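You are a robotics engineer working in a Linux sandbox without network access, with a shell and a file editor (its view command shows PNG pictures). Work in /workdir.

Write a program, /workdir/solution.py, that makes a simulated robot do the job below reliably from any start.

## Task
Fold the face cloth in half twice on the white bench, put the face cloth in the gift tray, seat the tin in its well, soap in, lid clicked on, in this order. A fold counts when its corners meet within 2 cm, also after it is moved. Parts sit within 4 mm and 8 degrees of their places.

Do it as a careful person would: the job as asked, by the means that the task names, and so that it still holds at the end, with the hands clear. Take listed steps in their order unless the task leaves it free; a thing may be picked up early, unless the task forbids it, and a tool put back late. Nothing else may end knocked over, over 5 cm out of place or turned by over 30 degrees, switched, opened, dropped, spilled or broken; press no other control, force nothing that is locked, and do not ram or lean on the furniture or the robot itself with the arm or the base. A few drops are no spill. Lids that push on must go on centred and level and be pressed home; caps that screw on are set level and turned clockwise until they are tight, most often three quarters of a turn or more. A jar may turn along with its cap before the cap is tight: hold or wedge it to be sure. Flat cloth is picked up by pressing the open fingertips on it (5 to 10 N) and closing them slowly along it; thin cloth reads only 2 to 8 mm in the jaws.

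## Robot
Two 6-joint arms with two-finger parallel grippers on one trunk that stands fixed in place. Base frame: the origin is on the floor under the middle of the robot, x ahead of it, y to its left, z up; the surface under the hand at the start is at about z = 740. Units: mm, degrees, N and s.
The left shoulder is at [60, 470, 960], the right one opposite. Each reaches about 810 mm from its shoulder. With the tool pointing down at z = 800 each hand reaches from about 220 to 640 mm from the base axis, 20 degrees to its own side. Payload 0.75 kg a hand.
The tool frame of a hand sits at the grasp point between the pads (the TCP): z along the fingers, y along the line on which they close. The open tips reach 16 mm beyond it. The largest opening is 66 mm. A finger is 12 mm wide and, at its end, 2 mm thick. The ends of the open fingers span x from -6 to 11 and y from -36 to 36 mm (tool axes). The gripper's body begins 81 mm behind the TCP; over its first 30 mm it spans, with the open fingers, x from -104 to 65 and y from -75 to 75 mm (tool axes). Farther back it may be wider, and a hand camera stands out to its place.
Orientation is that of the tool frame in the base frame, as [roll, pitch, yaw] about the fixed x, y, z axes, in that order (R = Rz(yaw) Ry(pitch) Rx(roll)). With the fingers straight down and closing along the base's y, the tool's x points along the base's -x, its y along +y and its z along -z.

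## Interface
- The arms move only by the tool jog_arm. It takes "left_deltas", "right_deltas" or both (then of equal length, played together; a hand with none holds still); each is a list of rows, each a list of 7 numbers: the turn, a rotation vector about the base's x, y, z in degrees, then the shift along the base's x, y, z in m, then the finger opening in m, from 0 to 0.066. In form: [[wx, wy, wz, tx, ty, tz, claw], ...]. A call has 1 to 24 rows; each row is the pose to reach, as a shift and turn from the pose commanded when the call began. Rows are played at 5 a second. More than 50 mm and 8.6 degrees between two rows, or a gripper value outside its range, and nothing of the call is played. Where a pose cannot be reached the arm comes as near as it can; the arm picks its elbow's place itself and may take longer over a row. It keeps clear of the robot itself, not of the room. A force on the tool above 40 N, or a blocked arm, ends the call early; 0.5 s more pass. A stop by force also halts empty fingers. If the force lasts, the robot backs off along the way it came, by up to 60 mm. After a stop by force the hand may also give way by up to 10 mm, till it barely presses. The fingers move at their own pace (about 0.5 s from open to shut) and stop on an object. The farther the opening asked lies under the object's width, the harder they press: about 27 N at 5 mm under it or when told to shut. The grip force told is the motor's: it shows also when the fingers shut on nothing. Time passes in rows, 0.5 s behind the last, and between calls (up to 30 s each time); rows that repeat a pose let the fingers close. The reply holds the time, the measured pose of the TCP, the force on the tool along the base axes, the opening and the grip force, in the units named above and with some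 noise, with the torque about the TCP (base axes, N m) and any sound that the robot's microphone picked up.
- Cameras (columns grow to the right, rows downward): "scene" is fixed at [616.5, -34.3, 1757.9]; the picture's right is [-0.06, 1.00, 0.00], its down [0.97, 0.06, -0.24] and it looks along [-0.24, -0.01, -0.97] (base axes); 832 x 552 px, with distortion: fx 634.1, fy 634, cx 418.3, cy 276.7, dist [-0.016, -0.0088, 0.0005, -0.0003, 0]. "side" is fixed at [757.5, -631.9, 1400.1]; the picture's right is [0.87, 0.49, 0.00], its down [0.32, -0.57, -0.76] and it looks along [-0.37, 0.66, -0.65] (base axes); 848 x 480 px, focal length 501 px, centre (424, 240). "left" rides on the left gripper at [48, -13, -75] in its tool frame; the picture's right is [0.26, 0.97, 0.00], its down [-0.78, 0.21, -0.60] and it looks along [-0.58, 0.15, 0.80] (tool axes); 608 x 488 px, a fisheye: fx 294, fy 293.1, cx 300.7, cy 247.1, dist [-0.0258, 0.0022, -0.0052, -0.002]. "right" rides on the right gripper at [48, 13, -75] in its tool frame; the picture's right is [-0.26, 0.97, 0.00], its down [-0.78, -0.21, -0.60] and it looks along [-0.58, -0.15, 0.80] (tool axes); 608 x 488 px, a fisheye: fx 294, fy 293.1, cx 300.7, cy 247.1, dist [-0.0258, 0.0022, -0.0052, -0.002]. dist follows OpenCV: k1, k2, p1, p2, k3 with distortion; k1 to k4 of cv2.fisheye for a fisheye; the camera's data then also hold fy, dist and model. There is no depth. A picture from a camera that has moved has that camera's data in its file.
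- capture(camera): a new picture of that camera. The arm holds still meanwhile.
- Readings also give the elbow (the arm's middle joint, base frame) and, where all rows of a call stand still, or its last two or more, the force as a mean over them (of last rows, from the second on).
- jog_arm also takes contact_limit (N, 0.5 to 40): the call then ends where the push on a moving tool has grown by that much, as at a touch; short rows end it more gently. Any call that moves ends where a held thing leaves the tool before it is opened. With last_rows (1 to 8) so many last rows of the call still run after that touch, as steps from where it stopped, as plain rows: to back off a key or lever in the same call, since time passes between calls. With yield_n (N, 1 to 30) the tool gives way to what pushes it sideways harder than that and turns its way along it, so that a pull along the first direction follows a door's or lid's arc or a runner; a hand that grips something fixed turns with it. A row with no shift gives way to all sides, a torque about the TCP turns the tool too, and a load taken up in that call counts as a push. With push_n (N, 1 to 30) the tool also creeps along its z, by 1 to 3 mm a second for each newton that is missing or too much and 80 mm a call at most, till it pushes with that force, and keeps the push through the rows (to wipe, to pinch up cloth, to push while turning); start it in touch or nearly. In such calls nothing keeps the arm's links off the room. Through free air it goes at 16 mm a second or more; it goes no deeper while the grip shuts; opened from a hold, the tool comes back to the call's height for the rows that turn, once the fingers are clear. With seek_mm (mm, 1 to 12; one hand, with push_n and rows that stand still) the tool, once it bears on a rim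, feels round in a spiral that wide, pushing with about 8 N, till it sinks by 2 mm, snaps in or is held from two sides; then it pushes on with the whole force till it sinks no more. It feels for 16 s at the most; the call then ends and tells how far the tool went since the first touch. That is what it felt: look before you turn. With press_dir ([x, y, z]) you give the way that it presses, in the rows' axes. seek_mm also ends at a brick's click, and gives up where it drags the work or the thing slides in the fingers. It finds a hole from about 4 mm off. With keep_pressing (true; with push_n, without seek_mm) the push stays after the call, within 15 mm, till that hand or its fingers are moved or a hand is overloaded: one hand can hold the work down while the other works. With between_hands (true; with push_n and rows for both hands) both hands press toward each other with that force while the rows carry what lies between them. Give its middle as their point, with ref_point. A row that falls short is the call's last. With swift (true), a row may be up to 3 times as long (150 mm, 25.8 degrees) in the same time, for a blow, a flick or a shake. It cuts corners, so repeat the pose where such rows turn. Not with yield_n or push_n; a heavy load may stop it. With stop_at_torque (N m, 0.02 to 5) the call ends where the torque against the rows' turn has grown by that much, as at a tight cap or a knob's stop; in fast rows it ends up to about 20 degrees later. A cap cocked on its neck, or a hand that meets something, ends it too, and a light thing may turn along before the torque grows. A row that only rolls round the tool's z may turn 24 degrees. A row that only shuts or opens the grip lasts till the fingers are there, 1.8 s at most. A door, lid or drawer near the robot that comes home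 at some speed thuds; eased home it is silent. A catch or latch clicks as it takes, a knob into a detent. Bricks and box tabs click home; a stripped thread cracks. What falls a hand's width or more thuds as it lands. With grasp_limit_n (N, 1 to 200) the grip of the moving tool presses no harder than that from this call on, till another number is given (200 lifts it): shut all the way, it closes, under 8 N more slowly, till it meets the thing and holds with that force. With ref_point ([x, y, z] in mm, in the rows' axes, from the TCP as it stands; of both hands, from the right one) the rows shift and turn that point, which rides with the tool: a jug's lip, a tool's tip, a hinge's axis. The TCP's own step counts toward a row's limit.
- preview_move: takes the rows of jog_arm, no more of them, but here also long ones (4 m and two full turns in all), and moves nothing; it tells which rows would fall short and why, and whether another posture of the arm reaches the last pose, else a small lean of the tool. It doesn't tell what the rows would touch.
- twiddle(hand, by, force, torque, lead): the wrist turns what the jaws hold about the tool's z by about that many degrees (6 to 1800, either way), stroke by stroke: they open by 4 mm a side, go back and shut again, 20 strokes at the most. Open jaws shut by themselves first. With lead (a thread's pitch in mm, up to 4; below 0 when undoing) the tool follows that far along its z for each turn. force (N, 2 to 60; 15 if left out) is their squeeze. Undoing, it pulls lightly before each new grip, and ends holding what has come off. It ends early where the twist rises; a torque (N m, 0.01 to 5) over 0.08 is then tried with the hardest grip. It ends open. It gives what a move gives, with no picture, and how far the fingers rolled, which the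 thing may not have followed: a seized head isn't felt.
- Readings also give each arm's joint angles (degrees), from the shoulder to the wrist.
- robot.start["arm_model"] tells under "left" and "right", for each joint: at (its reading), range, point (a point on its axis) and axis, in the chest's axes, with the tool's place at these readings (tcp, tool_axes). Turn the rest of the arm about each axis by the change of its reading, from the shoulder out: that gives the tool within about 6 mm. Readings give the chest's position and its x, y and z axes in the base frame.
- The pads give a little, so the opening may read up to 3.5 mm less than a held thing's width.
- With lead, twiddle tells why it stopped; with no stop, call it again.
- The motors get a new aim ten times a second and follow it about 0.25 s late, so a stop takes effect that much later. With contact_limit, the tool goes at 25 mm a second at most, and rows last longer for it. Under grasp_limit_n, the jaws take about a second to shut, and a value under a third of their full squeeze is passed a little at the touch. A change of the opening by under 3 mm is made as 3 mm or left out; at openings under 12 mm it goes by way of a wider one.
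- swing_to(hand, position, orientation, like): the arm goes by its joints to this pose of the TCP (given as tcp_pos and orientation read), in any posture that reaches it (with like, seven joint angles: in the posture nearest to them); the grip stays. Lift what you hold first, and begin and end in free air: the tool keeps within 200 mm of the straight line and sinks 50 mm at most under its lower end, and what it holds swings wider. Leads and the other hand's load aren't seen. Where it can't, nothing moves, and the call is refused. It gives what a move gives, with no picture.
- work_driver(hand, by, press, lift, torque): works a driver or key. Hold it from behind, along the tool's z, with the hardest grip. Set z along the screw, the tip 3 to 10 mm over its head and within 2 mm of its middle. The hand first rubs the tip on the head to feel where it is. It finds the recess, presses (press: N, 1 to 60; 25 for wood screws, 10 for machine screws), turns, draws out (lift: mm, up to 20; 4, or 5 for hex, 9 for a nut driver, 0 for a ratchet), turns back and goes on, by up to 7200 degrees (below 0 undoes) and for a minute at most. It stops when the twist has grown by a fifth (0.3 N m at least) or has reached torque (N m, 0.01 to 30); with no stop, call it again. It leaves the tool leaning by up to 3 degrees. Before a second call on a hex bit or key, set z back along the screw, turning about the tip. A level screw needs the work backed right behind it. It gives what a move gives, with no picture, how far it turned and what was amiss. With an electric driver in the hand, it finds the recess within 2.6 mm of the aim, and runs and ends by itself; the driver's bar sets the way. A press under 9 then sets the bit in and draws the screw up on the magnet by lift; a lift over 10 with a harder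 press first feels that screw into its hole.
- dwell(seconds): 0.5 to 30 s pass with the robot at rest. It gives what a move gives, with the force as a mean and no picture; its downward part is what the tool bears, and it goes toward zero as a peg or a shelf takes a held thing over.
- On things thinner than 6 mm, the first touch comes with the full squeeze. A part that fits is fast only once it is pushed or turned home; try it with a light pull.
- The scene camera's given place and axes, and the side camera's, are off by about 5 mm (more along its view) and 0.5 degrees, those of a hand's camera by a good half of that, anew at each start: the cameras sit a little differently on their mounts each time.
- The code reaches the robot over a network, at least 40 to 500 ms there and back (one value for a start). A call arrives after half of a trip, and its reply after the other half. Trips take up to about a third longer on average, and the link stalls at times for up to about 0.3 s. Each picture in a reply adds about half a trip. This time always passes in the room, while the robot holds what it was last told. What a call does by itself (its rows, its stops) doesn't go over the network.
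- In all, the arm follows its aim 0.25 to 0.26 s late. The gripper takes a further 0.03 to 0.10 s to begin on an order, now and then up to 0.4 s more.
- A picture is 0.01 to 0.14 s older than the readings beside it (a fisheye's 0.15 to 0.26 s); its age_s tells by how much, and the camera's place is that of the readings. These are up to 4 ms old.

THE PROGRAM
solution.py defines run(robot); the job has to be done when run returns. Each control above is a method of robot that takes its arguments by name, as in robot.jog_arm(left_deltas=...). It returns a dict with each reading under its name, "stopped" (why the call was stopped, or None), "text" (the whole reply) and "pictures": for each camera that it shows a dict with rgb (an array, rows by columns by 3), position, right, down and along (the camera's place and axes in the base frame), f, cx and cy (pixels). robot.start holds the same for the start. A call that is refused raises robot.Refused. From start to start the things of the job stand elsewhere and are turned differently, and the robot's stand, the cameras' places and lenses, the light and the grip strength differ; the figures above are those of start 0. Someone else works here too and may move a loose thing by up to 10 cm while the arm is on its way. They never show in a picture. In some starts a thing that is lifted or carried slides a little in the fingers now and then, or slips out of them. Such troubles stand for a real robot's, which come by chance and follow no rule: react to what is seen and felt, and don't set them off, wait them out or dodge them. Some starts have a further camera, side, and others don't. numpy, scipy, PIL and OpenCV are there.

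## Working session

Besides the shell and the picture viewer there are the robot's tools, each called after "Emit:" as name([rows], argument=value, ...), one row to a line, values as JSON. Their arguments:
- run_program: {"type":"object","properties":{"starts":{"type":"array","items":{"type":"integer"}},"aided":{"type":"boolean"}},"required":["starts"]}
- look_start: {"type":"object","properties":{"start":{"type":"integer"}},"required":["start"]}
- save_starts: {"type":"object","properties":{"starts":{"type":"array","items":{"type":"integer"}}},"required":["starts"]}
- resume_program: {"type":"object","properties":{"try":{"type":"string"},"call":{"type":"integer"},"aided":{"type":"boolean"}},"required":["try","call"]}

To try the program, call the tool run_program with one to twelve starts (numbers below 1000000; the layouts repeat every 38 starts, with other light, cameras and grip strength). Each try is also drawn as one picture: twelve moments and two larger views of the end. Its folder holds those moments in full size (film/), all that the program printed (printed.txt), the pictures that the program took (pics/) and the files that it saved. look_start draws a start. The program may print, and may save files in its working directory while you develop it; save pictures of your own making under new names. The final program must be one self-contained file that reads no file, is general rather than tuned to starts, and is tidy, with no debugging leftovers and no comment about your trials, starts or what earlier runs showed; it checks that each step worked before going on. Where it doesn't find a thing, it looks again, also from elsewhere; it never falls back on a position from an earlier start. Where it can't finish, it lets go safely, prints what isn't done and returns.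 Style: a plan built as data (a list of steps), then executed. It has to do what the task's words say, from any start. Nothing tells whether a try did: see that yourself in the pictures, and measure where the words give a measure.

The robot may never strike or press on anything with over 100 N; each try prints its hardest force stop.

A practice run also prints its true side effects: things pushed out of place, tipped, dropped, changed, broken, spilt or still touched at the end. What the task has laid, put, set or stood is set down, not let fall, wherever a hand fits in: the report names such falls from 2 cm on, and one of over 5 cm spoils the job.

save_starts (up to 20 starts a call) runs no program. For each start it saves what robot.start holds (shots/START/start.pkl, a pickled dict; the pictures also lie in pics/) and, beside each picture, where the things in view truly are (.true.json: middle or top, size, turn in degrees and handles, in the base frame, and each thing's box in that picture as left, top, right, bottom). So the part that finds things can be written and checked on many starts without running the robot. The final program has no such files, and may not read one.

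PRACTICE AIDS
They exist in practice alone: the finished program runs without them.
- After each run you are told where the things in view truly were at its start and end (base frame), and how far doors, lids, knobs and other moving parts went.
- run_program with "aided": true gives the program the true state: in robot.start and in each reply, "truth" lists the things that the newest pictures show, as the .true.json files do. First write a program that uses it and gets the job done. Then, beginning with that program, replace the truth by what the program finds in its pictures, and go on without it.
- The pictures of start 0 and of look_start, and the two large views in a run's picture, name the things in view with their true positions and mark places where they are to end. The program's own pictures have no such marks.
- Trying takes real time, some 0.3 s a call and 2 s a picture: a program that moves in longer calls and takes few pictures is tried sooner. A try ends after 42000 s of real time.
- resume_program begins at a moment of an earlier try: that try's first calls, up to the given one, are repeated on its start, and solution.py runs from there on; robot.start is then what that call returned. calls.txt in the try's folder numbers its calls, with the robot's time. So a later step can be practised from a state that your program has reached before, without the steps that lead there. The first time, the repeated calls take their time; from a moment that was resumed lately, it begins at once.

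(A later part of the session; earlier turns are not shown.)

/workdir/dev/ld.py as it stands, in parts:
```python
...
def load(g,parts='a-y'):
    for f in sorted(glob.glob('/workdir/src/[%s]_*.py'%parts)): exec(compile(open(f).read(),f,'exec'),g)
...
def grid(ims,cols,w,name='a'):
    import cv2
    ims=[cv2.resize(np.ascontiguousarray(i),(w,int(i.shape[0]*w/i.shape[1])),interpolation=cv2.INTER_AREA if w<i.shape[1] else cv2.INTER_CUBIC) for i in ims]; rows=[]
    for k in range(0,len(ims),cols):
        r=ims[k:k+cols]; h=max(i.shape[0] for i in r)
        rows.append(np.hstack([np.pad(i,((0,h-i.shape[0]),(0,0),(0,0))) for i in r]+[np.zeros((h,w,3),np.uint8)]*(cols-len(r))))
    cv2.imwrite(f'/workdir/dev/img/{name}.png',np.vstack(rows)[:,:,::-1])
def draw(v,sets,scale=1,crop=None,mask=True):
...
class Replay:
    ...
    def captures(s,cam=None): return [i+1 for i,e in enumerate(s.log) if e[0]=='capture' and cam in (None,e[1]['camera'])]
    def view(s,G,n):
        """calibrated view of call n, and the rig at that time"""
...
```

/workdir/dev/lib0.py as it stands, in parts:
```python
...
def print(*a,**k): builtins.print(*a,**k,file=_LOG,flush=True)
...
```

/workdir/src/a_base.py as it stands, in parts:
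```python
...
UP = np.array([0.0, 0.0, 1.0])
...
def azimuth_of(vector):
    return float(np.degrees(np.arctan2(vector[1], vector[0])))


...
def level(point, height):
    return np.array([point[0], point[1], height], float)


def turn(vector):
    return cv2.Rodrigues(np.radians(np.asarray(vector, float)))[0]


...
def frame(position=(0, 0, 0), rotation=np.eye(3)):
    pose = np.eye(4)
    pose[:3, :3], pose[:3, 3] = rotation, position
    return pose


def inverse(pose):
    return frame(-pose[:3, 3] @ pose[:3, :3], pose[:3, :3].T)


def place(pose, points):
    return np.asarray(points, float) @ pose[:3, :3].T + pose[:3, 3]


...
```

```bash
cd /workdir; for r in 029 030 031; do python3 dev/t68.py $r tip3,steep,gap | grep -E '\.0\||keys|tip3'; done; python3 dev/t68.py 029 tip3,steep,gap | grep -E '\.[12]\|'
```

```text
['tip3', 'steep', 'gap'] |st|lo z touch,down,open|w|before c3 c0 c1 (xy rel c2)|dx 3 0 1|dy 3 0 1|mean|z|spread
 10  58  13| 85.0|  3  13   7| 12  12| -1   0  -4  -1 -12  -4| 10   5   6| -5  -2  -4|  7   1|  3  11   9  31| 13  15
 10  58  16| 81.0|  3  16   3| 12  12|  6   7  -6   4  -1   0| 16  13   2| -9   3  -2|  9  -6|  3   3  16  28| 12  22
 10  58  19| 88.0|  2  19   5| 12  11| -5   5 -10   3 -10  -1|  3   2  -1| -4  -1  -2|  3   2|  3   8  13  23| 10  11
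 10  67  16| 89.0|  2  12   2| 13  12| -1   1  -8  -1  -8  -1| 10   5   3| -6   1  -1|  6   5|  3  15  23  38|  8  14
 55  58  13| 78.0|  1  11   6| 12  11|  7   3  -2   2  -7  -2| -5  -1   0|  9  15   0|  2  -1|  9  14  16  36| 15  19
 55  58  13| 97.0|  2  20   5| 12  10|  7   3  -7  -1   0   5|  6  10   1| -2   7   0|  3   0|  3   5  18  30| 15  13
 55  58  16| 76.0|  2  20   7| 12  12|  0   8  -8   5  -6   1|-34  -6   0|-15   3  -8|-47 -28| 12  11  16  22|  9  34
 55  58  16| 92.0|  6  24  11| 11   8|  8   5   1   2  -8  -2| -7   1  -6| -5   0  -9|  7  -5| 20  28  33  41| 17  21
 55  58  19| 79.0|  2  21   2| 11  10|  3  10  -5   8  -7   3|  2   4   6| -1   2  -1| -5 -10|  6  16  22  37| 12  10
 55  58  19|102.0|  1  23   7| 10   9|  8   4   2   3 -11  -1|-35 -16  -3| 20  23  -5|-38  -2|  3  13  21  41| 20  36
 55  67  16| 80.0|  3  24  10| 10   9|  5   3  -2   1 -11   0|  8   1  -3|  7  15  -3| -5   0| 21  25  32  46| 16  30
 55  67  16|107.0|  2  23   3| 12  11|  4   9  -8   6  -3   2|  0   2   0|  6   9  -3| -9 -10| 11  14  27  36| 12  17
['tip3', 'steep', 'gap'] |st|lo z touch,down,open|w|before c3 c0 c1 (xy rel c2)|dx 3 0 1|dy 3 0 1|mean|z|spread
 10  58  19| 76.0|  2  14   2|  9   9|  0   9  -7  12 -13   2|  7  -3   0|-18 -10 -10| -1 -14|  3   3  11  26| 14  20
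 10  58  19| 78.0|  1  23   8| 12  12| -1   1  -9   1  -9  -2|-16  -6  -4| -9  -4  -4| -6  -2|  3   8  14  22|  9  19
 10  58  19| 79.0|  2  28  22| 12  12|-13  -6 -13   0 -15  -2|  3   5   2|  5   3   0|  8   3|  3  10  14  28| 15  13
 10  58  19| 80.0|  3  29  14| 10   9|  7   6  -3   5  -9   1| -2  -9  -2| -7  -5  -5| -2   4|  3   3  10  22| 17  17
 10  58  19| 81.0|  3  13   4| 11  11|  2   4  -6   1  -8   0| 21   6   5| -4   0  -2|  4   0|  3  11  16  34| 11  26
 10  58  19| 85.0|  3  24   9| 12  11|  1   4  -7   1  -7  -1|-12 -10  -7|-10  -5  -6|-11   2|  3   8  14  22|  9  17
 10  58  19| 88.0|  2  36  27| 12  11| -1   6  -7   2 -11  -6|-18 -21  -4|-10  -8  -3|-13  -1|  3   7  15  23| 16  28
 10  58  19| 89.0|  1  31  18| 13  12| -4   0 -10  -4 -11  -4| -9  -8  -4| -5   2  -3|-11   5|  3   8  14  23| 12  18
 10  58  19| 92.0|  6  16   5| 12  12|  6   5  -1   7  -8   7| 10  -2   0| -3  -6  -3| 22   7|  3   4   8  24| 14  25
 10  58  19| 97.0|  2  24   8| 12  12|-13  -9 -13  -2  -3  -1| 11   8  -1| -3  -4  -4|  4  -2|  3   9  21  27| 16  13
 10  58  19|102.0|  0  31  20| 12  11| -4   2  -8   0 -10  -3|-10 -12  -4| -8  -8  -6|-12  -8|  3   7  14  22| 10  21
 10  58  19|107.0|  2  36  22| 12  11|  6   3  -2   2  -5  -1|-12 -15  -5|-10  -8  -5|-10   4|  3   7  14  21| 12  18
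['tip3', 'steep', 'gap'] |st|lo z touch,down,open|w|before c3 c0 c1 (xy rel c2)|dx 3 0 1|dy 3 0 1|mean|z|spread
 -8  58  19| 76.0|  2  31  12| 10   9|  3   6  -5   7  -9   0| 21   3   1| -8  -7  -8| 10   1|  3   3   5  18| 13  33
 -8  58  19| 80.0|  3  30  12|  9   9|  2  -1  -5   1 -11  -2|  3  -5  -2| -8  -7  -7|  3   6|  3   3   9  21| 13  18
 -8  58  19| 88.0|  2  30  11|  8   8|  0   8  -1   9 -15   0| -4   4  -1|-14  -7 -10| 18   3|  3   9  10  21| 17  22
 -8  58  19| 97.0|  2  27  10| 11  10|  6  10  -7   8  -4   7| -6   6   5| -8   1  -2| -2   3|  3   8  14  20| 13   9
-22  58  19| 78.0|  2  27   8| 10   9|  5   7  -4   5  -7   0| 30   9   6|-11  -4  -7| 15   0|  3   3   8  24| 14  36
-22  58  19| 81.0|  2  28   9| 10  10|  3  10  -6   8  -9   2| 32   8   8| -8  -3  -5| 14  -1|  3   3   7  24| 14  36
-22  58  19| 89.0|  2  29  11| 12  11|  1  -3  -7  -8  -7   0|  0   1   1| -9   0  -1| -2   8|  3   6  12  20| 11  13
-22  58  19|102.0|  0  27   7|  9   9| 10   7   2   7  -9   0|  8  -4   1| -8  -6  -5|  1  -3|  3   3   4  20| 20  26
-36  58  19| 79.0|  2  26   8| 12  10|  0   5  -5   3  -7  -2| -2   2   3|-12   0  -2|  3  -7|  3   8  13  21| 10  10
-36  58  19| 85.0|  2  27   8| 12  11| -6  -1  -9  -5 -12  -4|  3   0   1| -8  -3  -5| -3  -7|  3   7  13  19| 13  14
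-36  58  19| 92.0|  6  28   9| 12  10| -3  -9  -8  -2 -11  -3|  6   4   1| -5  -6  -2| 12  -2|  3   5   9  17| 11  16
-36  58  19|107.0|  2  31  13| 11   9|  5   4  -3   5  -9   0|  9   0   4|-10  -7  -5|  1   4|  3   3   9  21| 15  19
 10  58  13| 76.1|  8  13   8| 10  10|-33   7  -9  13  -8  -4|  8   4  -3| 11   4  -1| 25  -1|  3  11  17  23| 34  30
 10  58  13| 89.2|  4  11   3| 13  13| -2   3 -11   5 -14  -5|-13  -8  -4| -7  -3  -2|  5   5|  9  22  30  34| 15  19
 10  58  13| 92.1|  8  14   7| 11   8|  1   0   2   2 -15  -9|  2   0   1| -3  -1   1| 14  -1| 15  22  24  34| 21  19
 10  58  16| 80.1|  3  12   4| 13  12| 12   9  -1  16 -15  -2|-15  -4  -1| -5  -4  -1|  3   0| 17  25  32  40| 30  19
 10  58  16| 88.2|  2  15   4| 14  13|  5   9  -8  10 -14  -4|-11  -7  -3| -9  -8  -7|  6  -1| 18  26  38  50| 23  20
 10  58  16|107.1|  2  17   4| 15  13|  5  15  -5  15  -3  -1|-19  -4  -1| -2  -2  -1|-11  -1|  3  10  17  27| 17  19
 10  58  19| 78.1|  1  19   8| 13  12|  1  12  -4  17  -7  -2|  3   3  -2|  1   2  -1|  5  -2| 16  23  25  48| 19  24
 10  58  19| 81.2|  3  13   4| 12  12| 34   2   9  10   4   0|-23  -5  -3| -3  -7  -6|  4   1|  3   5   8  22| 34  11
 10  58  19| 97.1|  3  22   3| 14  13| 13   1   3   6   1   5| -9 -14  -5| -5  -5  -3| -7   7|  6  10  23  36| 13  16
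 10  67  16| 79.1|  2  21   2| 13  12|  6   8   0  10  -1   2| -2   0   0| -3  -3  -2|  2   2|  9  18  23  39| 10   7
 10  67  16| 85.2|  3   9   3| 13  12| 11 -10  -1  -3  -6  -9|-13  -7  -8|-11  -8  -5| 10   1|  5  11  16  37| 17  21
 10  67  16|102.1|  1  13   2| 11   9|-24  27 -11  28 -15  -4|-14  -6   0| -1  -1  -4| 10  -9|  3  13  28  34| 36  47
 55  58  13| 80.2|  3  16   4| 12  10| -3   4  -5  12 -16  -3|-36 -18   1|-14  -8  -6|-16 -11|  3  10  16  29| 19  40
 55  58  13| 81.1|  5  22   7| 12  11| 22  -2   7   7   1  -2| 12   1   3|  7   4   2| 11   2|  3   7  12  26| 22  34
 55  58  13|107.2|  4  17   9| 13  11|-15  12 -10  13  -4  -2|  0   5  -2| -2   2  -4| 14  -7| 16  36  41  45| 19  21
 55  58  16| 79.2|  3  18   7| 13  11|  3   6  -1   7  -1   0|-24  -8  -9| -1   2  -4|-27  -4| 27  16  23  25|  7  21
 55  58  16| 89.1|  3  21   7| 14  10|  9  -4  -3   0  -5  -2|-13  -9  -8|  7   2  -6|-29   3| 20  31  36  45| 14  15
 55  58  19| 76.2|  2  18   9| 10   9|-28  11  -9  15 -10  -7| -6  -5   0|  0  -2  -4| -2 -18| 46  41  45  43| 30  36
 55  58  19| 85.1|  3  22   2| 14  12|  9  -5   1  -3  -6  -8|  2  -2   0| -5   0  -1|  0  -8|  4  14  12  37| 15  17
 55  58  19| 92.2|  6  20   3| 11   9|  3  -3   2   1 -13 -10|-25  -4  -2|  6   7   2|  2   6| 16  21  32  37| 19  22
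 55  67  16| 78.2|  1   9   1| 10   9|  4  13  -2  19  -9  -4|-12 -13 -10| -3   1  -4| 11 -15| 24  27  33  54| 24  28
 55  67  16| 88.1|  2  23  11| 13  11| -2   1  -8   1 -11  -4|  6  -1  -3|  9   8  -1|-10  -5| 14  18  27  41| 11  23
 55  67  16| 97.2|  3  16  10| 14  12|  4  -4 -11   0  -4   2|  3   2  -3|  5   5   1|-22   6| 18  29  35  48| 16  16
```

```bash
cd /workdir; python3 dev/t71.py
```

```text
[0. 0. 0. 0. 0. 0.] ok 0.76 pre 0.96 post 0.78 mean 13.4 17.3
[-0.   1.8  1.6  0.3  0.   0. ] ok 0.77 pre 0.95 post 0.80 mean 14.0 16.7
[-6.5  2.6  0.1  2.5  9.6  0. ] ok 0.85 pre 0.96 post 0.85 mean 14.4 16.2
[-1.8 -1.7  1.3  1.6  7.3 11. ] ok 0.88 pre 0.96 post 0.89 mean 13.1 15.4
[0.  0.  0.  0.  5.6 8.9] ok 0.87 pre 0.96 post 0.88 mean 13.4 15.6
[0.  0.  0.  0.  5.4 0. ] ok 0.81 pre 0.96 post 0.82 mean 13.4 16.7
```

```bash
cd /workdir; cat > dev/t74.py <<'E'
from ld import *
load(globals())
I=lambda a:' '.join('%3d'%round(x) for x in np.ravel(a))
rows=[];F=[];Y=[]
for rn in sys.argv[1].split(','):
  for run in sorted(glob.glob('runs/%s_*'%rn),key=lambda r:int(r.split('start')[1])):
    d=pickle.load(open(run+'/log.pkl','rb')); pr=d['extra'].get('probe',[]); g={}
    for p in pr: g.setdefault(p[0],p)
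    if 'fold2' not in g: continue
    K=g['fold2'][5]; Ki=inverse(K); C=lambda t:place(Ki,g[t][2])
    c,f1,l,dn=C('fold2'),C('fold1'),C('lift2'),C('down2'); tip=place(Ki,g['down2'][3]['right']); lt=place(Ki,g['lift2'][3]['right'])
    aims=[p for p in pr if p[0]=='aim2']; est=place(Ki,aims[-1][5][0]); est0=place(Ki,aims[0][5][0]); cs=place(Ki,g['fold1'][5])
    f=dict(c03x=(f1[0]-f1[3])[0],c03y=(f1[0]-f1[3])[1],c12x=(f1[1]-f1[2])[0],c12y=(f1[1]-f1[2])[1],w=g['down2'][4]['right'],
      tipx=(tip-dn[0])[0],tipy=(tip-dn[0])[1],estx=(est-dn[0])[0],esty=(est-dn[0])[1],l2x=(l[2]-lt)[0],l2y=(l[2]-lt)[1],l2z=(l[2]-lt)[2],l1x=(l[1]-lt)[0],l1z=(l[1]-lt)[2],
      s1x=(l[0]-f1[0])[0],s1y=(l[0]-f1[0])[1],s2x=(dn[0]-l[0])[0],s2y=(dn[0]-l[0])[1],s3x=(c[0]-dn[0])[0],ang=azimuth_of(f1[2]-f1[3]),gy=(lt-f1[2])[1],gx=(lt-f1[2])[0],tipz=tip[2],
      b0=np.linalg.norm(cs[0]-cs[3]),b1=np.linalg.norm(cs[1]-cs[2]),L=np.linalg.norm(cs[2]-cs[3]),Ln=np.linalg.norm(cs[0]-cs[1]))
    F.append(list(f.values())); Y.append((c[2]-c[0])[:2]); rows.append((Y[-1][0],rn,run.split('start')[1].rjust(3),I(Y[-1]),'|',I(list(f.values())[:4]),'%.1f'%f['w'],I(list(f.values())[5:])))
names=list(f); print(' '*17,*['%3s'%n for n in names])
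for r in sorted(rows): print(*r[1:])
F=np.array(F);Y=np.array(Y)
for k in (0,1):
    sel=[]; print('xy'[k],'sd %.1f'%Y[:,k].std())
    for it in range(6):
        def loo(s):
            A=np.c_[np.ones(len(F)),F[:,s]]; H=A@np.linalg.pinv(A); r=(Y[:,k]-H@Y[:,k])/(1-np.diag(H)); return r.std()
        j=min((j for j in range(len(names)) if j not in sel),key=lambda j:loo(sel+[j])); sel.append(j)
        A=np.c_[np.ones(len(F)),F[:,sel]]; b=np.linalg.lstsq(A,Y[:,k],rcond=None)[0]; print('  %.2f'%loo(sel),dict(zip([names[j] for j in sel],b[1:].round(2).tolist())))
E
python3 dev/t74.py 029,030,031,032,033
```

```text
                  c03x c03y c12x c12y   w tipx tipy estx esty l2x l2y l2z l1x l1z s1x s1y s2x s2y s3x ang  gy  gx tipz  b0  b1   L  Ln
031 102  -2  -7 |  -9   0  -8   3 5.9  41 -75   2  -1  40  55   2  24  26  17   2   0   0   0  -1 -77 -36  21 147 153 308 303
029 102  -2  -3 |  -8  -2  -7   3 6.4  39 -72   2  -1  40  53   5  23  28  20   1   0   0   1  -2 -74 -36  21 148 153 307 302
029  92  -1  -2 |  -9  -5 -11   0 6.1  55 -67  12   5  36  57  12  19  23  22   2   0   1   0   1 -75 -34  21 144 153 311 304
033  96  -1  -1 | -10  -1  -9   6 6.4  55 -64  10   6  35  46   6  21  24  20   3  -2  -1   0   1 -69 -31  18 148 149 312 303
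030  92   1  -7 |  -9   0 -14   4 6.1  55 -68  11   5  30  54  16  16  23  18   3   1   0   2   2 -72 -30  19 148 151 313 304
031  88   1  -9 |  -4   0  -6  -4 5.6  41 -76   5   1  31  61  22  11  32  21   0   0   0   0  -2 -76 -37  20 149 150 303 302
029  80   2  -1 |  -9  -3  -8   5 5.8  47 -68   8   3  39  49   9  23  27  19   1   0  -1   0  -3 -68 -37  20 146 152 306 302
030 107   2  -2 |  -8  -1 -10   0 6.5  45 -71   6   2  36  61   7  21  21  16   0   0   0   1   1 -77 -27  20 148 150 308 303
029  78   2  -2 | -10  -1 -11   2 6.3  47 -66   5   2  34  59  16  20  22  19   3  -2  -4   4   0 -74 -36  18 148 150 308 300
033 112   3  -6 | -11   1 -13   4 6.1  49 -67   6   3  41  52   4  25  21  20   1  -3  -6   1  -1 -72 -36  20 152 153 312 298
030  80   3  -5 | -11  -1 -10   6 5.8  48 -67   8   2  37  47   6  23  22  17   1  -1  -1   0  -2 -68 -34  18 147 152 310 301
032  80   3  -3 |  -9  -4  -8   6 5.8  49 -65   8   4  37  49   7  22  25  16   2  -1  -1   0  -2 -68 -35  18 147 154 305 302
031 107   3  -5 |  -8   0  -9   4 6.1  47 -73   7   1  39  52   2  21  24  15   1   0   0   0  -1 -68 -35  20 149 150 309 303
031  78   4  -5 | -10  -1 -10   3 6.1  41 -70   7   2  39  55  18  23  28  22   0  -6 -15   0  -6 -71 -41  20 149 149 309 302
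032  88   4  -4 |  -9  -3 -13   1 6.4  46 -74   6   2  39  54  10  24  20  19   2   0   0   0  -1 -70 -37  20 149 151 310 301
029  85   4   1 |  -5  -2  -7  -3 6.4  43 -71   5  -1  31  65  15  20  23  19   2   1  -1   1  -1 -81 -32  20 147 150 305 301
033  94   4  -7 | -11  -2 -11   4 6.5  39 -75   3   0  38  54   1  24  23  16   2   1  -3   3  -1 -72 -33  17 147 150 311 299
029  79   5  -8 |  -8  -3 -13   4 6.2  42 -76   3   2  40  47   5  24  24  19   2   0   0   0  -1 -70 -38  19 145 154 310 303
031  79   5  -3 |  -6  -1 -12   0 6.4  44 -70   3   2  35  58  11  16  27  17   0   0   0   3   1 -75 -32  17 146 153 307 302
032 102   5  -4 |  -5   2  -5   2 6.4  43 -78   2  -1  35  61  17  19  31  16   2   0   0   0   0 -80 -34  21 151 152 303 302
031  80   5  -1 |  -8   2  -6   2 6.1  50 -67   7   3  29  56  19  16  28  17   3   0  -1   0   1 -74 -33  19 149 151 303 303
031  76   5  -7 | -10  -1 -10   3 6.8  47 -68   8   4  35  49   4  19  24  19   3   0  -1   0   0 -67 -29  20 149 151 309 301
031  81   6  -8 | -11  -4 -11   6 6.6  42 -74   4   1  41  47   6  27  23  17   3   0   0   0  -2 -71 -38  21 145 153 309 301
030  81   6  -1 | -10  -6 -10   2 6.6  42 -71   6   1  43  52  -6  27  25  20   5   0  -1   1   0 -77 -35  19 143 153 309 299
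029  81   6  -4 | -12  -4 -14   2 5.9  43 -77   4   1  43  58  -4  24  25  17   4   0  -1   0   0 -81 -34  21 146 151 313 299
031  89   7   8 | -10  -9 -11   0 6.2  49 -68   6   4  34  67  11  18  24  20   6   0  -1   0   3 -86 -28  19 145 153 312 303
033  83   7  -6 |  -9  -2 -11   2 6.5  43 -72   2   0  39  55  -3  22  25  19   1   0   1   0   0 -78 -31  20 147 155 313 303
032 107   7  -8 | -10  -4  -9   1 6.8  47 -74   5   3  34  59   9  19  22  14   1   0   0   1  -1 -74 -31  18 148 152 309 305
030  88   7  -2 |  -8  -5  -9  -1 6.2  45 -68   5   4  36  53  12  19  24  16   2   0   0   2  -1 -72 -36  18 148 151 307 302
030  85   7  -1 | -11  -5 -13   2 6.4  46 -71   6   3  37  58   9  23  20  21   2   0  -2   0  -1 -77 -32  20 146 152 311 305
029  97   7   1 | -14  -6 -20   5 5.6  45 -74   6   2  31  55  24   3  36  20   5   1   0   1  -2 -77 -35  19 142 149 317 301
032  89   7   2 |  -9  -6  -8   0 6.2  47 -70   5   3  32  63  12  15  25  17   3   0   0   0   1 -82 -29  19 146 153 310 305
030  76   7 -12 |  -8   2  -8   4 6.2  44 -75   8   2  38  49   3  24  24  16   2   0   0   0  -3 -67 -35  20 152 153 308 301
032  97   7  -2 |  -9  -1  -8   3 6.3  46 -71   5   1  29  62  20  17  27  18   2   0   0   2   1 -78 -32  19 148 152 307 301
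031  97   7  -8 | -15  -2 -14   6 6.4  45 -74   4   1  38  56   4  24  18  16   0   0   0   1  -2 -74 -34  18 146 152 314 303
029  76   8  -5 |  -9  -5 -11   1 7.0  45 -71   6   5  35  56   9  17  24  17   1   0   0   0  -1 -70 -28  19 148 153 310 303
029 107   8  -6 | -13  -3 -14   2 6.8  46 -75   5   2  37  59   7  23  14  16   1   0   0   2  -1 -71 -34  16 147 149 315 300
032  81   8  -5 | -10  -1 -11   1 6.6  45 -71   5   0  40  57  12  24  26  18   2   0  -1   1   0 -77 -36  20 147 151 309 300
029  89   8   1 | -10  -3 -10   1 6.2  47 -71   4   0  31  62  11  16  23  16   2   0   0   0   1 -81 -29  19 145 153 310 304
030 102   8   0 |  -6  -2  -8   0 6.6  40 -73   1  -1  36  63  13  20  25  17   2   0   0   0   0 -80 -36  20 146 151 306 303
031  92   8   2 |  -7   7  -9  -2 6.2  53 -68  12   5  26  64  17   9  28  17   3   0  -1   0   4 -79 -28  20 153 148 309 305
033 111   9  -5 |  -7  -1 -10  -1 5.8  42 -74   3  -2  40  62  15  24  24  17   1   0   1   1   0 -80 -37  19 147 149 304 300
030  78   9  -1 |  -9  -1 -10   1 6.3  42 -68   5   2  36  58  15  22  25  17   2   0   0   0   0 -76 -35  22 149 150 309 301
032  78   9   0 |  -9  -3 -10   0 6.5  44 -66   5   1  33  57  20  20  28  19   2   0   0   1   0 -76 -38  20 149 149 309 302
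031  85   9   5 |  -5  -5  -7  -2 6.0  45 -69   6   3  31  64  16  19  24  19   1  -1   0   2   0 -82 -31  20 147 152 306 302
032  76  10  -7 |  -6   0  -7  -1 6.2  46 -74   7   3  35  56  10  20  22  16   2   0   0   0  -1 -72 -33  20 148 152 306 302
029  88  10  -3 |  -7  -3 -11   1 6.2  45 -71   6   2  35  53  14  17  27  15   1   0   1   1  -1 -72 -36  18 148 151 305 302
030  89  10   4 |  -9  -5  -9  -1 6.6  46 -69   5   2  30  63  15  15  23  16   3   0   0   1   1 -80 -29  19 147 152 309 304
033 105  10  -5 | -12  -1 -10   6 6.0  48 -67   8   5  35  47  11  18  27  14   1   0  -1   0  -1 -68 -35  19 143 153 305 305
032  79  11  -2 |  -6  -3  -7   1 6.5  45 -75   5   1  37  58   8  21  24  15   1   0   1   0   0 -74 -33  20 147 152 305 302
033  82  11  -4 |  -7  -1  -8   1 6.2  43 -73   5   1  34  58  15  22  25  17   2   0   0   1   0 -75 -37  20 148 151 305 300
033  90  11  -2 | -10  -2 -10   3 6.0  48 -69   7   4  36  48   6  19  29  16   4   0   0   0   0 -72 -36  18 147 152 307 299
032  92  12   1 |  -8  -4 -11   2 6.3  51 -67  10   5  36  51   3  17  27  16   2   0   0   0   1 -73 -33  18 144 153 309 305
030  97  13   2 |   2   7 -13   0 6.4  42 -74   0   1  30  65  15  12  23  15   1   0  -1  -1   2 -81 -28  18 154 151 300 303
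030  79  13   0 |   0   6  -2   0 6.6  42 -75  -1   2  35  62  13  21  30  16   2  -1   0   0   2 -77 -30  18 151 150 300 303
032  85  16   4 |   1   2  -4   0 6.0  44 -73  11   1  29  65  20   6  28  15   1 -21   2   1  -2 -79 -35  19 148 147 299 301
033 109  23   8 | -11 -14 -21  -2 6.3  51 -64  16  12  35  58  17  -6  27  16   4 -20  -1   0  -3 -72 -37  19 147 155 300 301
x sd 4.4
  3.94 {'s1x': -1.12}
  3.57 {'s1x': -1.02, 's2x': -0.53}
  3.28 {'s1x': -1.03, 's2x': -0.47, 'c12y': -0.56}
  2.98 {'s1x': -1.11, 's2x': -0.42, 'c12y': -0.66, 'c12x': -0.33}
  2.91 {'s1x': -1.11, 's2x': -0.41, 'c12y': -0.68, 'c12x': -0.35, 's3x': -0.75}
  2.88 {'s1x': -1.18, 's2x': -0.41, 'c12y': -0.68, 'c12x': -0.3, 's3x': -0.67, 's1y': 0.53}
y sd 4.1
  3.55 {'l1x': -0.39}
  3.14 {'l1x': -0.33, 'gy': -0.41}
  2.43 {'l1x': -0.23, 'gy': -0.53, 'tipy': 0.58}
  2.33 {'l1x': -0.16, 'gy': -0.55, 'tipy': 0.57, 's2x': -0.2}
  2.27 {'l1x': -0.15, 'gy': -0.52, 'tipy': 0.53, 's2x': -0.21, 's1y': 0.46}
  2.26 {'l1x': -0.13, 'gy': -0.54, 'tipy': 0.51, 's2x': -0.22, 's1y': 0.48, 'tipz': -0.36}
```

```bash
cd /workdir; cat > dev/t75.py <<'E'
from ld import *
load(globals()); note=lambda *a:None
I=lambda a:' '.join('%3d'%round(x) for x in np.ravel(a))
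ims=[]
for run in sys.argv[1:]:
    R=Replay(run.replace('/','_start')); pr=R.d['extra']['probe']; K=[p for p in pr if p[0]=='fold2'][0][5]; Ki=inverse(K)
    print(run)
    for p in pr:
        if p[0] in('fold1','lift2','aim2','down2','fold2'):
            c=place(Ki,p[2]); print('  ',p[0],p[1],' |'.join(I(c[k]) for k in(3,0,1,2)),'tip',I(place(Ki,p[3]['right'])),*(['est',I(place(Ki,p[5][0])),'gap',I(p[5][1]@K[:3,:3])] if p[0]=='aim2' else []))
        if p[0]=='aim2':
            n=[n for n in R.captures('left') if n<=p[1]][-1]; v,rig=R.view(globals(),n)
            ims.append(draw(v,[(p[2],(255,0,0)),(p[5][0][None]+UP*4,(255,255,0))],2,(p[2][3],110)))
        if p[0]=='fold2': break
grid(ims,4,370)
E
python3 dev/t75.py 032/85 033/109 031/78
```

```text
032/85
   fold1 50   3  -6   3 |  4  -4  14 |299 -16  14 |303 -17   3 tip 522 -129 216
   lift2 57  17  -4   3 | 19  -2  14 |274 -21  58 |296 -30  50 tip 268 -95  30
   aim2 59  17  -4   3 | 19  -2  14 | 48 -10  80 | 84 -10  79 tip  73 -83  58 est  21  -2   0 gap -17   6 -36
   aim2 61  13  -4   3 | 15  -1  13 | 28  -5  42 | 74 -10  52 tip  57 -76  19 est  16   0   0 gap  -7   0   3
   aim2 63   5  -4   3 |  7  -1  13 | 20  -4  43 | 67  -9  52 tip  51 -75  19 est   9   1   0 gap  -7   0   3
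   down2 64  -4  -3   3 | -2   0  13 | 11  -4  41 | 59  -8  51 tip  43 -73  19
   fold2 68  -3  -3   3 | -1   0   9 |  0   1  15 | 16   4  22 tip 520 -128 226
033/109
   fold1 43  14   2   3 |  3 -12  16 |295 -17  15 |316 -14   3 tip 531 -123 216
   lift2 50  30   2   3 | 19  -8  15 |273 -20  56 |314 -28  46 tip 279 -86  29
   aim2 52  30   2   3 | 18  -8  15 | 66 -14  75 |110 -13  79 tip  85 -77  58 est  27   2   0 gap -23   4 -36
   aim2 54  27   4   3 | 14  -6  14 | 44  -8  36 | 85  -9  45 tip  64 -71  18 est  22   4   0 gap  -7   0   4
   aim2 56  19   4   3 |  8  -7  14 | 37 -10  36 | 79  -9  45 tip  58 -72  18 est  15   3   0 gap  -8   0   4
   down2 57  10   2   3 | -1  -9  14 | 28 -11  37 | 71  -9  45 tip  51 -73  19
   fold2 61  11   1   3 | -1  -9   8 | 22  -5  16 | 22   0  23 tip 533 -119 231
031/78
   fold1 48  -3  17   3 |-13  16  10 |286 -11  13 |296 -14   3 tip 553 -128 217
   lift2 55  18  18   3 |  9  16  11 |277 -16  56 |293 -29  46 tip 254 -85  28
   aim2 57  18  18   3 |  9  16  11 | 42   9  82 | 76  -6  84 tip  50 -64  58 est  16  17   0 gap  -2   1 -36
   aim2 59  16  12   3 |  7  11  12 | 17  -3  42 | 77 -13  53 tip  51 -60  18 est  13  12   0 gap  -6  -8   4
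   aim2 61  12   4   3 |  3   2  11 |  8 -11  36 | 66 -18  58 tip  44 -69  20 est  10   4   0 gap  -2  -7   2
   down2 61  12   4   3 |  3   2  11 |  8 -11  36 | 66 -18  58 tip  44 -69  20
   fold2 65  11   4   3 |  3   3   8 |  0  -3  14 |  7  -2  23 tip 550 -129 226
```

```bash
cd /workdir; cat > dev/t76.py <<'E'
from ld import *
load(globals())
I=lambda a:' '.join('%3d'%round(x) for x in np.ravel(a))
rows=[];F=[];Y=[]
for rn in sys.argv[1].split(','):
  for run in sorted(glob.glob('runs/%s_*'%rn),key=lambda r:int(r.split('start')[1])):
    d=pickle.load(open(run+'/log.pkl','rb')); pr=d['extra'].get('probe',[]); g={}
    for p in pr: g.setdefault(p[0],p)
    if 'fold1' not in g: continue
    c=g['fold1'][2]; az=azimuth_of(c[3]-c[2])-90; K=frame(level(c[3],740),turn(UP*(az-90))); Ki=inverse(K); C=lambda t:place(Ki,g[t][2]); T=lambda t,h:place(Ki,g[t][3][h])
    f1,dn,dr=C('fold1'),C('down1'),C('drag'); far=place(Ki,g['drag'][5][0])
    f=dict(wl=g['drag'][4]['left']*10,wr=g['drag'][4]['right']*10,sll=g['down1'][5]['left'],slr=g['down1'][5]['right'],
      tlx=(T('down1','left')-dn[3])[0],tly=(T('down1','left')-dn[3])[1],trx=(T('down1','right')-dn[2])[0],try_=(T('down1','right')-dn[2])[1],
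      c0x=(dn[0]-T('down1','left'))[0],c0y=(dn[0]-T('down1','left'))[1],c0z=dn[0][2],c1x=(dn[1]-T('down1','right'))[0],c1y=(dn[1]-T('down1','right'))[1],c1z=dn[1][2],
      s3x=(dn[3]-dr[3])[0],s3y=(dn[3]-dr[3])[1],s2x=(dn[2]-dr[2])[0],s2y=(dn[2]-dr[2])[1],e3x=(far[1]-dr[3])[0],e2x=(far[0]-dr[2])[0],span=(T('down1','right')-T('down1','left'))[0]-260,az=az,r3y=(f1[3]-dn[3])[1],r2y=(f1[2]-dn[2])[1])
    F.append(list(f.values())); Y.append(np.r_[(f1[0]-f1[3])[:2],(f1[1]-f1[2])[:2]]); rows.append((Y[-1][0]+Y[-1][2],rn,run.split('start')[1].rjust(3),I(Y[-1]),'|',I(list(f.values()))))
names=list(f); print(' '*25,*['%3s'%n[:3] for n in names])
for r in sorted(rows)[::1 if len(sys.argv)<3 else 100]: print(*r[1:])
F=np.array(F);Y=np.array(Y)
for k in range(4):
    sel=[]; print(['0x','0y','1x','1y'][k],'mean %.1f sd %.1f'%(Y[:,k].mean(),Y[:,k].std()))
    for it in range(4):
        def loo(s):
            A=np.c_[np.ones(len(F)),F[:,s]]; H=A@np.linalg.pinv(A); r=(Y[:,k]-H@Y[:,k])/(1.001-np.diag(H)); return r.std()
        j=min((j for j in range(len(names)) if j not in sel),key=lambda j:loo(sel+[j])); sel.append(j)
        A=np.c_[np.ones(len(F)),F[:,sel]]; b=np.linalg.lstsq(A,Y[:,k],rcond=None)[0]; print('  %.2f'%loo(sel),dict(zip([names[j] for j in sel],b[1:].round(2).tolist())))
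E
python3 dev/t76.py 029,030,031,032,033
```

```text
                           wl  wr sll slr tlx tly trx try c0x c0y c0z c1x c1y c1z s3x s3y s2x s2y e3x e2x spa  az r3y r2y
029  97 -14  -6 -20   5 |  38  36   5   0   4 -35 -25 -36  -9   0  17   5   5  17   0   2   2  -6  -1   1  13  -1   2   0
033 109 -11 -14 -21  -4 |  61  40   8   0   6 -35 -27 -37  -8  -2  16   7   3  15   0   7   2  -2  -1   2   8  -2  -3   0
031  97 -15  -3 -14   5 |  41  55  13   0   7 -35 -22 -38 -20  -3  15  14   4  17   4  12   1  -3  -1   2   9  -2   0   0
029 107 -13  -3 -14   2 |  43  40   6   0   7 -36 -24 -37 -21  -3  15  12   2  14   1   6   1  -4   1   0  10   0   1   1
029  81 -12  -4 -14   2 |  40  36   5   0   8 -37 -26 -37 -11  -2  23  15   3  18   0   4   1  -2  -2   0   7  -1   0   1
030  85 -11  -5 -13   2 |  40  40  10   4  10 -39 -29 -38 -20  -1  12  21  -2  15   1  10   2   2   1   2   2   0  -1   3
033 112 -11   1 -13   4 |  58  38  14   0  10 -31 -26 -34 -22  -5  15  19   0  18   0  12   1  -2  -1   0   5   1   0   0
030  92  -9   0 -14   5 |  41  38  23   0   7 -37 -27 -33 -14  -3  19  14  -2  25   5  25   4  -1   0   0   5  -1  -6   2
033 105 -12  -2 -10   5 |  38  38  22   0   6 -37 -28 -32 -13  -7  23  18  -1  17   7  25   4  -3   0  -1   3  -3   2   0
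033  94 -11  -2 -11   4 |  43  42  10   0   7 -39 -27 -36 -19  -1  15  20   3  17   1  11   0  -4  -1  -1   7  -2   2   0
031  81 -11  -4 -11   6 |  40  59   8   0   6 -37 -25 -36 -13  -1  24  17   2  20   2   7   1  -3   0  -1   9   0   0   0
032  88  -9  -3 -13   1 |  39  39   4   2  12 -36 -24 -37 -22  -2  16  17  -1  16  -1   4   0  -1   0   2   5   0   1   0
031  89 -10  -9 -11   0 |  39  43   6   1  11 -38 -23 -39 -12   5   7  12   5  16  -1   3  -1   0  -1   2   5   1  -1   1
029  78 -10  -1 -11   2 |  42  42  14   4   8 -35 -26 -37 -20  -3  15  16   0  16   2  12   1   1  -1   0   6  -2   2  -2
032  81 -10  -1 -11   1 |  40  53   4   0   7 -36 -28 -39 -16  -1  16  19  -1  16   1   4  -1  -1  -1  -2   5   0   0   0
030  80 -11  -1 -10   6 |  41  49   9   0   9 -35 -26 -36 -21  -4  14  18  -3  18   2   8   1  -2   0   0   5   0   0   1
029  79  -8  -3 -13   4 |  41  39   0   0  15 -36 -29 -37 -22  -4  20  21  -3  17   0  -1   0  -1  -1   0  -3   1   1   0
029  92  -9  -4 -11   1 |  41  48   5   0  13 -35 -26 -36 -20  -3  12  16  -2  26   0   3  -1   0   0   1   1   3  -6   3
030  81 -10  -6 -10   2 |  40  40   4   0   8 -38 -25 -40 -19  -1  12  18   2  17   0   6  -1   1  -2   0   5   2  -6   0
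029  76  -9  -5 -11   1 |  62  41   0   0  12 -36 -26 -31 -21  -6  16  17  -5  16   0   2  -1   0   0   1   2   2   0   0
029  89 -10  -3 -10   1 |  43  39  13   1   6 -37 -26 -41 -11  -2  25  18   5  15   4  10   2   0   0   2   6   1   1   0
031  76 -10  -1 -10   3 |  41  62  10   2  13 -33 -25 -32 -22  -6  15  17  -5  17   1  11   2   0   1   2   4  -1   0   0
033  90 -10  -2 -10   3 |  39  55  12   0   8 -32 -27 -33 -22  -7  11  18  -6  18   3  10   0   0   1   1   2  -1  -4   0
031  78 -10  -2 -10   2 |  41  41   8   3   8 -37 -23 -37 -20  -4  14  16   0  20   1   7   0   0   0   0   8  -1   1  -1
033  83  -9  -2 -11   3 |  44  42   0   0   8 -38 -26 -36 -19  -1  17  17   3  16   0   0   0   1  -1   3   7   3   0   0
033  96 -10  -1  -9   6 |  44  40  15   0  10 -32 -25 -31 -20  -5  10  18  -3  15   1  13   1  -3   0   2   5  -2   4  -1
032  92  -8  -4 -11   2 |  55  40   8   2  14 -35 -25 -37 -23  -6  10  19  -5  18   0   6  -1   5  -1   2   2   2  -2   1
030  78  -9  -1 -10   1 |  41  41   6   2   9 -36 -24 -38 -19  -4  14  16   1  15   1   7   1  -1  -1   0   7   0   0  -2
032  78  -9  -3 -10   0 |  42  39   7   4   7 -37 -28 -37 -17  -3  14  18  -1  15   0   6   1   2  -1   0   7   0   1  -2
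032 107 -10  -4  -9   1 |  43  61   7   0   5 -37 -25 -37 -17  -2  14  16   1  18   2   8   0   1   0   1  10   0   1   0
030  89  -9  -5  -9  -1 |  43  43   8   2   6 -37 -26 -40 -11   0  25  18  -1  15   2   7   0   1   0   2   7   1   1   1
031  79  -6  -1 -12   1 |  41  59   0   0  14 -36 -29 -38 -20  -3  19  21  -4  17   0   0   0   0  -1   0  -3   2   0   0
029  88  -7  -3 -11   1 |  50  48   0   0  13 -37 -27 -35 -22  -2  15  14  -6  24   0  -1   1  -3   0   2   1   0   1   2
030 107  -8  -1 -10   0 |  65  40   6   0  11 -37 -24 -38 -22  -3  15  12   2  17   1   7   0   1   0   1   7   0   0   0
032  89  -9  -6  -8   0 |  43  39   6   2   6 -38 -27 -42 -11   0  24  19  -1  16   0   3   0   0  -1   2   7   2   2   0
033 111  -7  -1 -10  -1 |  38  49   0   0  13 -39 -29 -41 -21   1  19  21  -2  16   0   2   1  -1  -1  -2   0   2   0   0
031 107  -8   0  -9   4 |  65  40   8   0   7 -35 -24 -38 -18  -3  14  16   2  20  -1   7   0   1   0   1  11  -1   1  -1
032  97  -9  -1  -8   3 |  50  41  11   0   7 -34 -25 -39 -14  -8  20  18   5  16   4   8   1  -3   0   1   6  -2   0   0
029  80  -9  -3  -8   5 |  55  38  10   0   7 -35 -26 -34 -13  -4  24  20  -1  15   3   8   1  -5   0   0   7  -1   1   3
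030  88  -8  -5  -9  -1 |  53  39   4   3   9 -39 -26 -36 -13  -4  23  16  -1  15   0   4  -1   1   1   1   6   0   0   0
032  80  -9  -4  -8   6 |  41  38  12   0  10 -35 -24 -34 -22  -5  13  19   2  18   2  11   1  -3   0   2   5   0   0   1
031 102  -9   0  -8   3 |  40  40   4   0   9 -39 -26 -40 -20   0  15  20   6  17   0   3   0   1  -2   1   5   0   1   0
030  76  -8   1  -8   3 |  43  38   0   0  14 -33 -26 -29 -23  -5  17  17  -9  16  -1  -1   0   0   0   1   2   2   2   0
031  92  -6   8  -9  -1 |  41  38   0   0   9 -32 -29 -36 -15  -3  20  16  -2  25   3  -4   0   1   0   1  -1   5  -6   2
029 102  -8  -2  -7   3 |  42  40   5   0   8 -39 -27 -40 -18   0  16  20   4  17   0   5   0  -1  -2   1   5   0   0   0
033  82  -7  -1  -8   1 |  40  38   8   2   6 -34 -30 -36 -17  -3  14  20  -4  16   1   6   1  -2   0   0   5   0   0   1
031  80  -8   2  -6   2 |  58  38   9   0   6 -34 -27 -36 -13  -3  25  19  -2  17   2   7   0   0   0   1   6  -1   0   1
030 102  -6  -2  -8   0 |  55  37   0   0   7 -41 -29 -42 -17  -1  14  20   1  18   0   0   0   1  -2   1   5   2   0   0
032  79  -6  -3  -7   1 |  62  54   6   0  12 -37 -26 -38 -18  -8  16  21  -3  17   1   5   2  -1   0   1   3   1   0   0
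032  76  -6   0  -7  -1 |  40  41   0   0  12 -33 -26 -31 -21  -3  15  17  -7  16   0  -1   0   1   1   2   3   2   0   0
029  85  -5  -2  -7  -3 |  40  40   5   4  13 -36 -27 -39 -17  -8  17  20  -5  14  -1   2  -1   1   1   2   1   1  -1   1
031  85  -5  -5  -7  -2 |  40  52   7   4  12 -38 -27 -39 -12  -2  22  20  -4  14   0   5   1   2   1   3   3   0   0   0
030  97   3   7 -13   0 |  46  39   9   1   4 -37 -28 -42 -14   3  22  19   4  17   1   6   1   1  -1   2   8  -4   0   0
031  88  -4   0  -6  -4 |  39  48   0   0  13 -37 -26 -37 -22  -3  15  15  -2  25  -1  -2   0  -1   1   1   2   2   0   0
032 102  -5   2  -5   2 |  55  40   6   0   9 -38 -26 -40 -20  -1  15  20   7  18   0   3   0   0  -2   1   5   0   0   0
032  85   1   2  -4   0 |  40  44   5   3  10 -37 -24 -37 -13   1  11  16  -7  14  -2   2  -3   1   0   2   7   1   0  -1
030  79   0   6  -2   0 |  41  40   0   0  16 -33 -28 -38 -22  -3  20  22  -3  16   0  -5  -1   1  -1   0  -3   2   2   0
0x mean -8.4 sd 3.1
  2.91 {'s3y': -0.25}
  2.75 {'s3y': -0.21, 's2y': 0.56}
  2.65 {'s3y': -0.21, 's2y': 0.43, 'c1x': 0.26}
  2.64 {'s3y': -0.61, 's2y': 0.41, 'c1x': 0.27, 'sll': 0.46}
0y mean -2.0 sd 3.4
  3.32 {'tly': 0.56}
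  3.09 {'tly': 0.65, 'c1x': 0.46}
  3.01 {'tly': 0.62, 'c1x': 0.51, 'c1z': 0.34}
  2.93 {'tly': 0.62, 'c1x': 0.54, 'c1z': 0.46, 'r2y': -0.8}
1x mean -10.0 sd 3.2
  2.65 {'c1x': 0.63}
  2.45 {'c1x': 0.57, 's2x': -0.9}
  2.39 {'c1x': 0.68, 's2x': -0.76, 'trx': 0.41}
  2.38 {'c1x': 0.66, 's2x': -0.68, 'trx': 0.47, 'c1y': -0.12}
1y mean 1.7 sd 2.3
  2.07 {'s3y': 0.22}
  1.87 {'s3y': 0.23, 'slr': -0.72}
  1.81 {'s3y': 0.24, 'slr': -0.74, 'r3y': 0.27}
  1.77 {'s3y': 0.21, 'slr': -0.67, 'r3y': 0.26, 'try_': 0.16}
```

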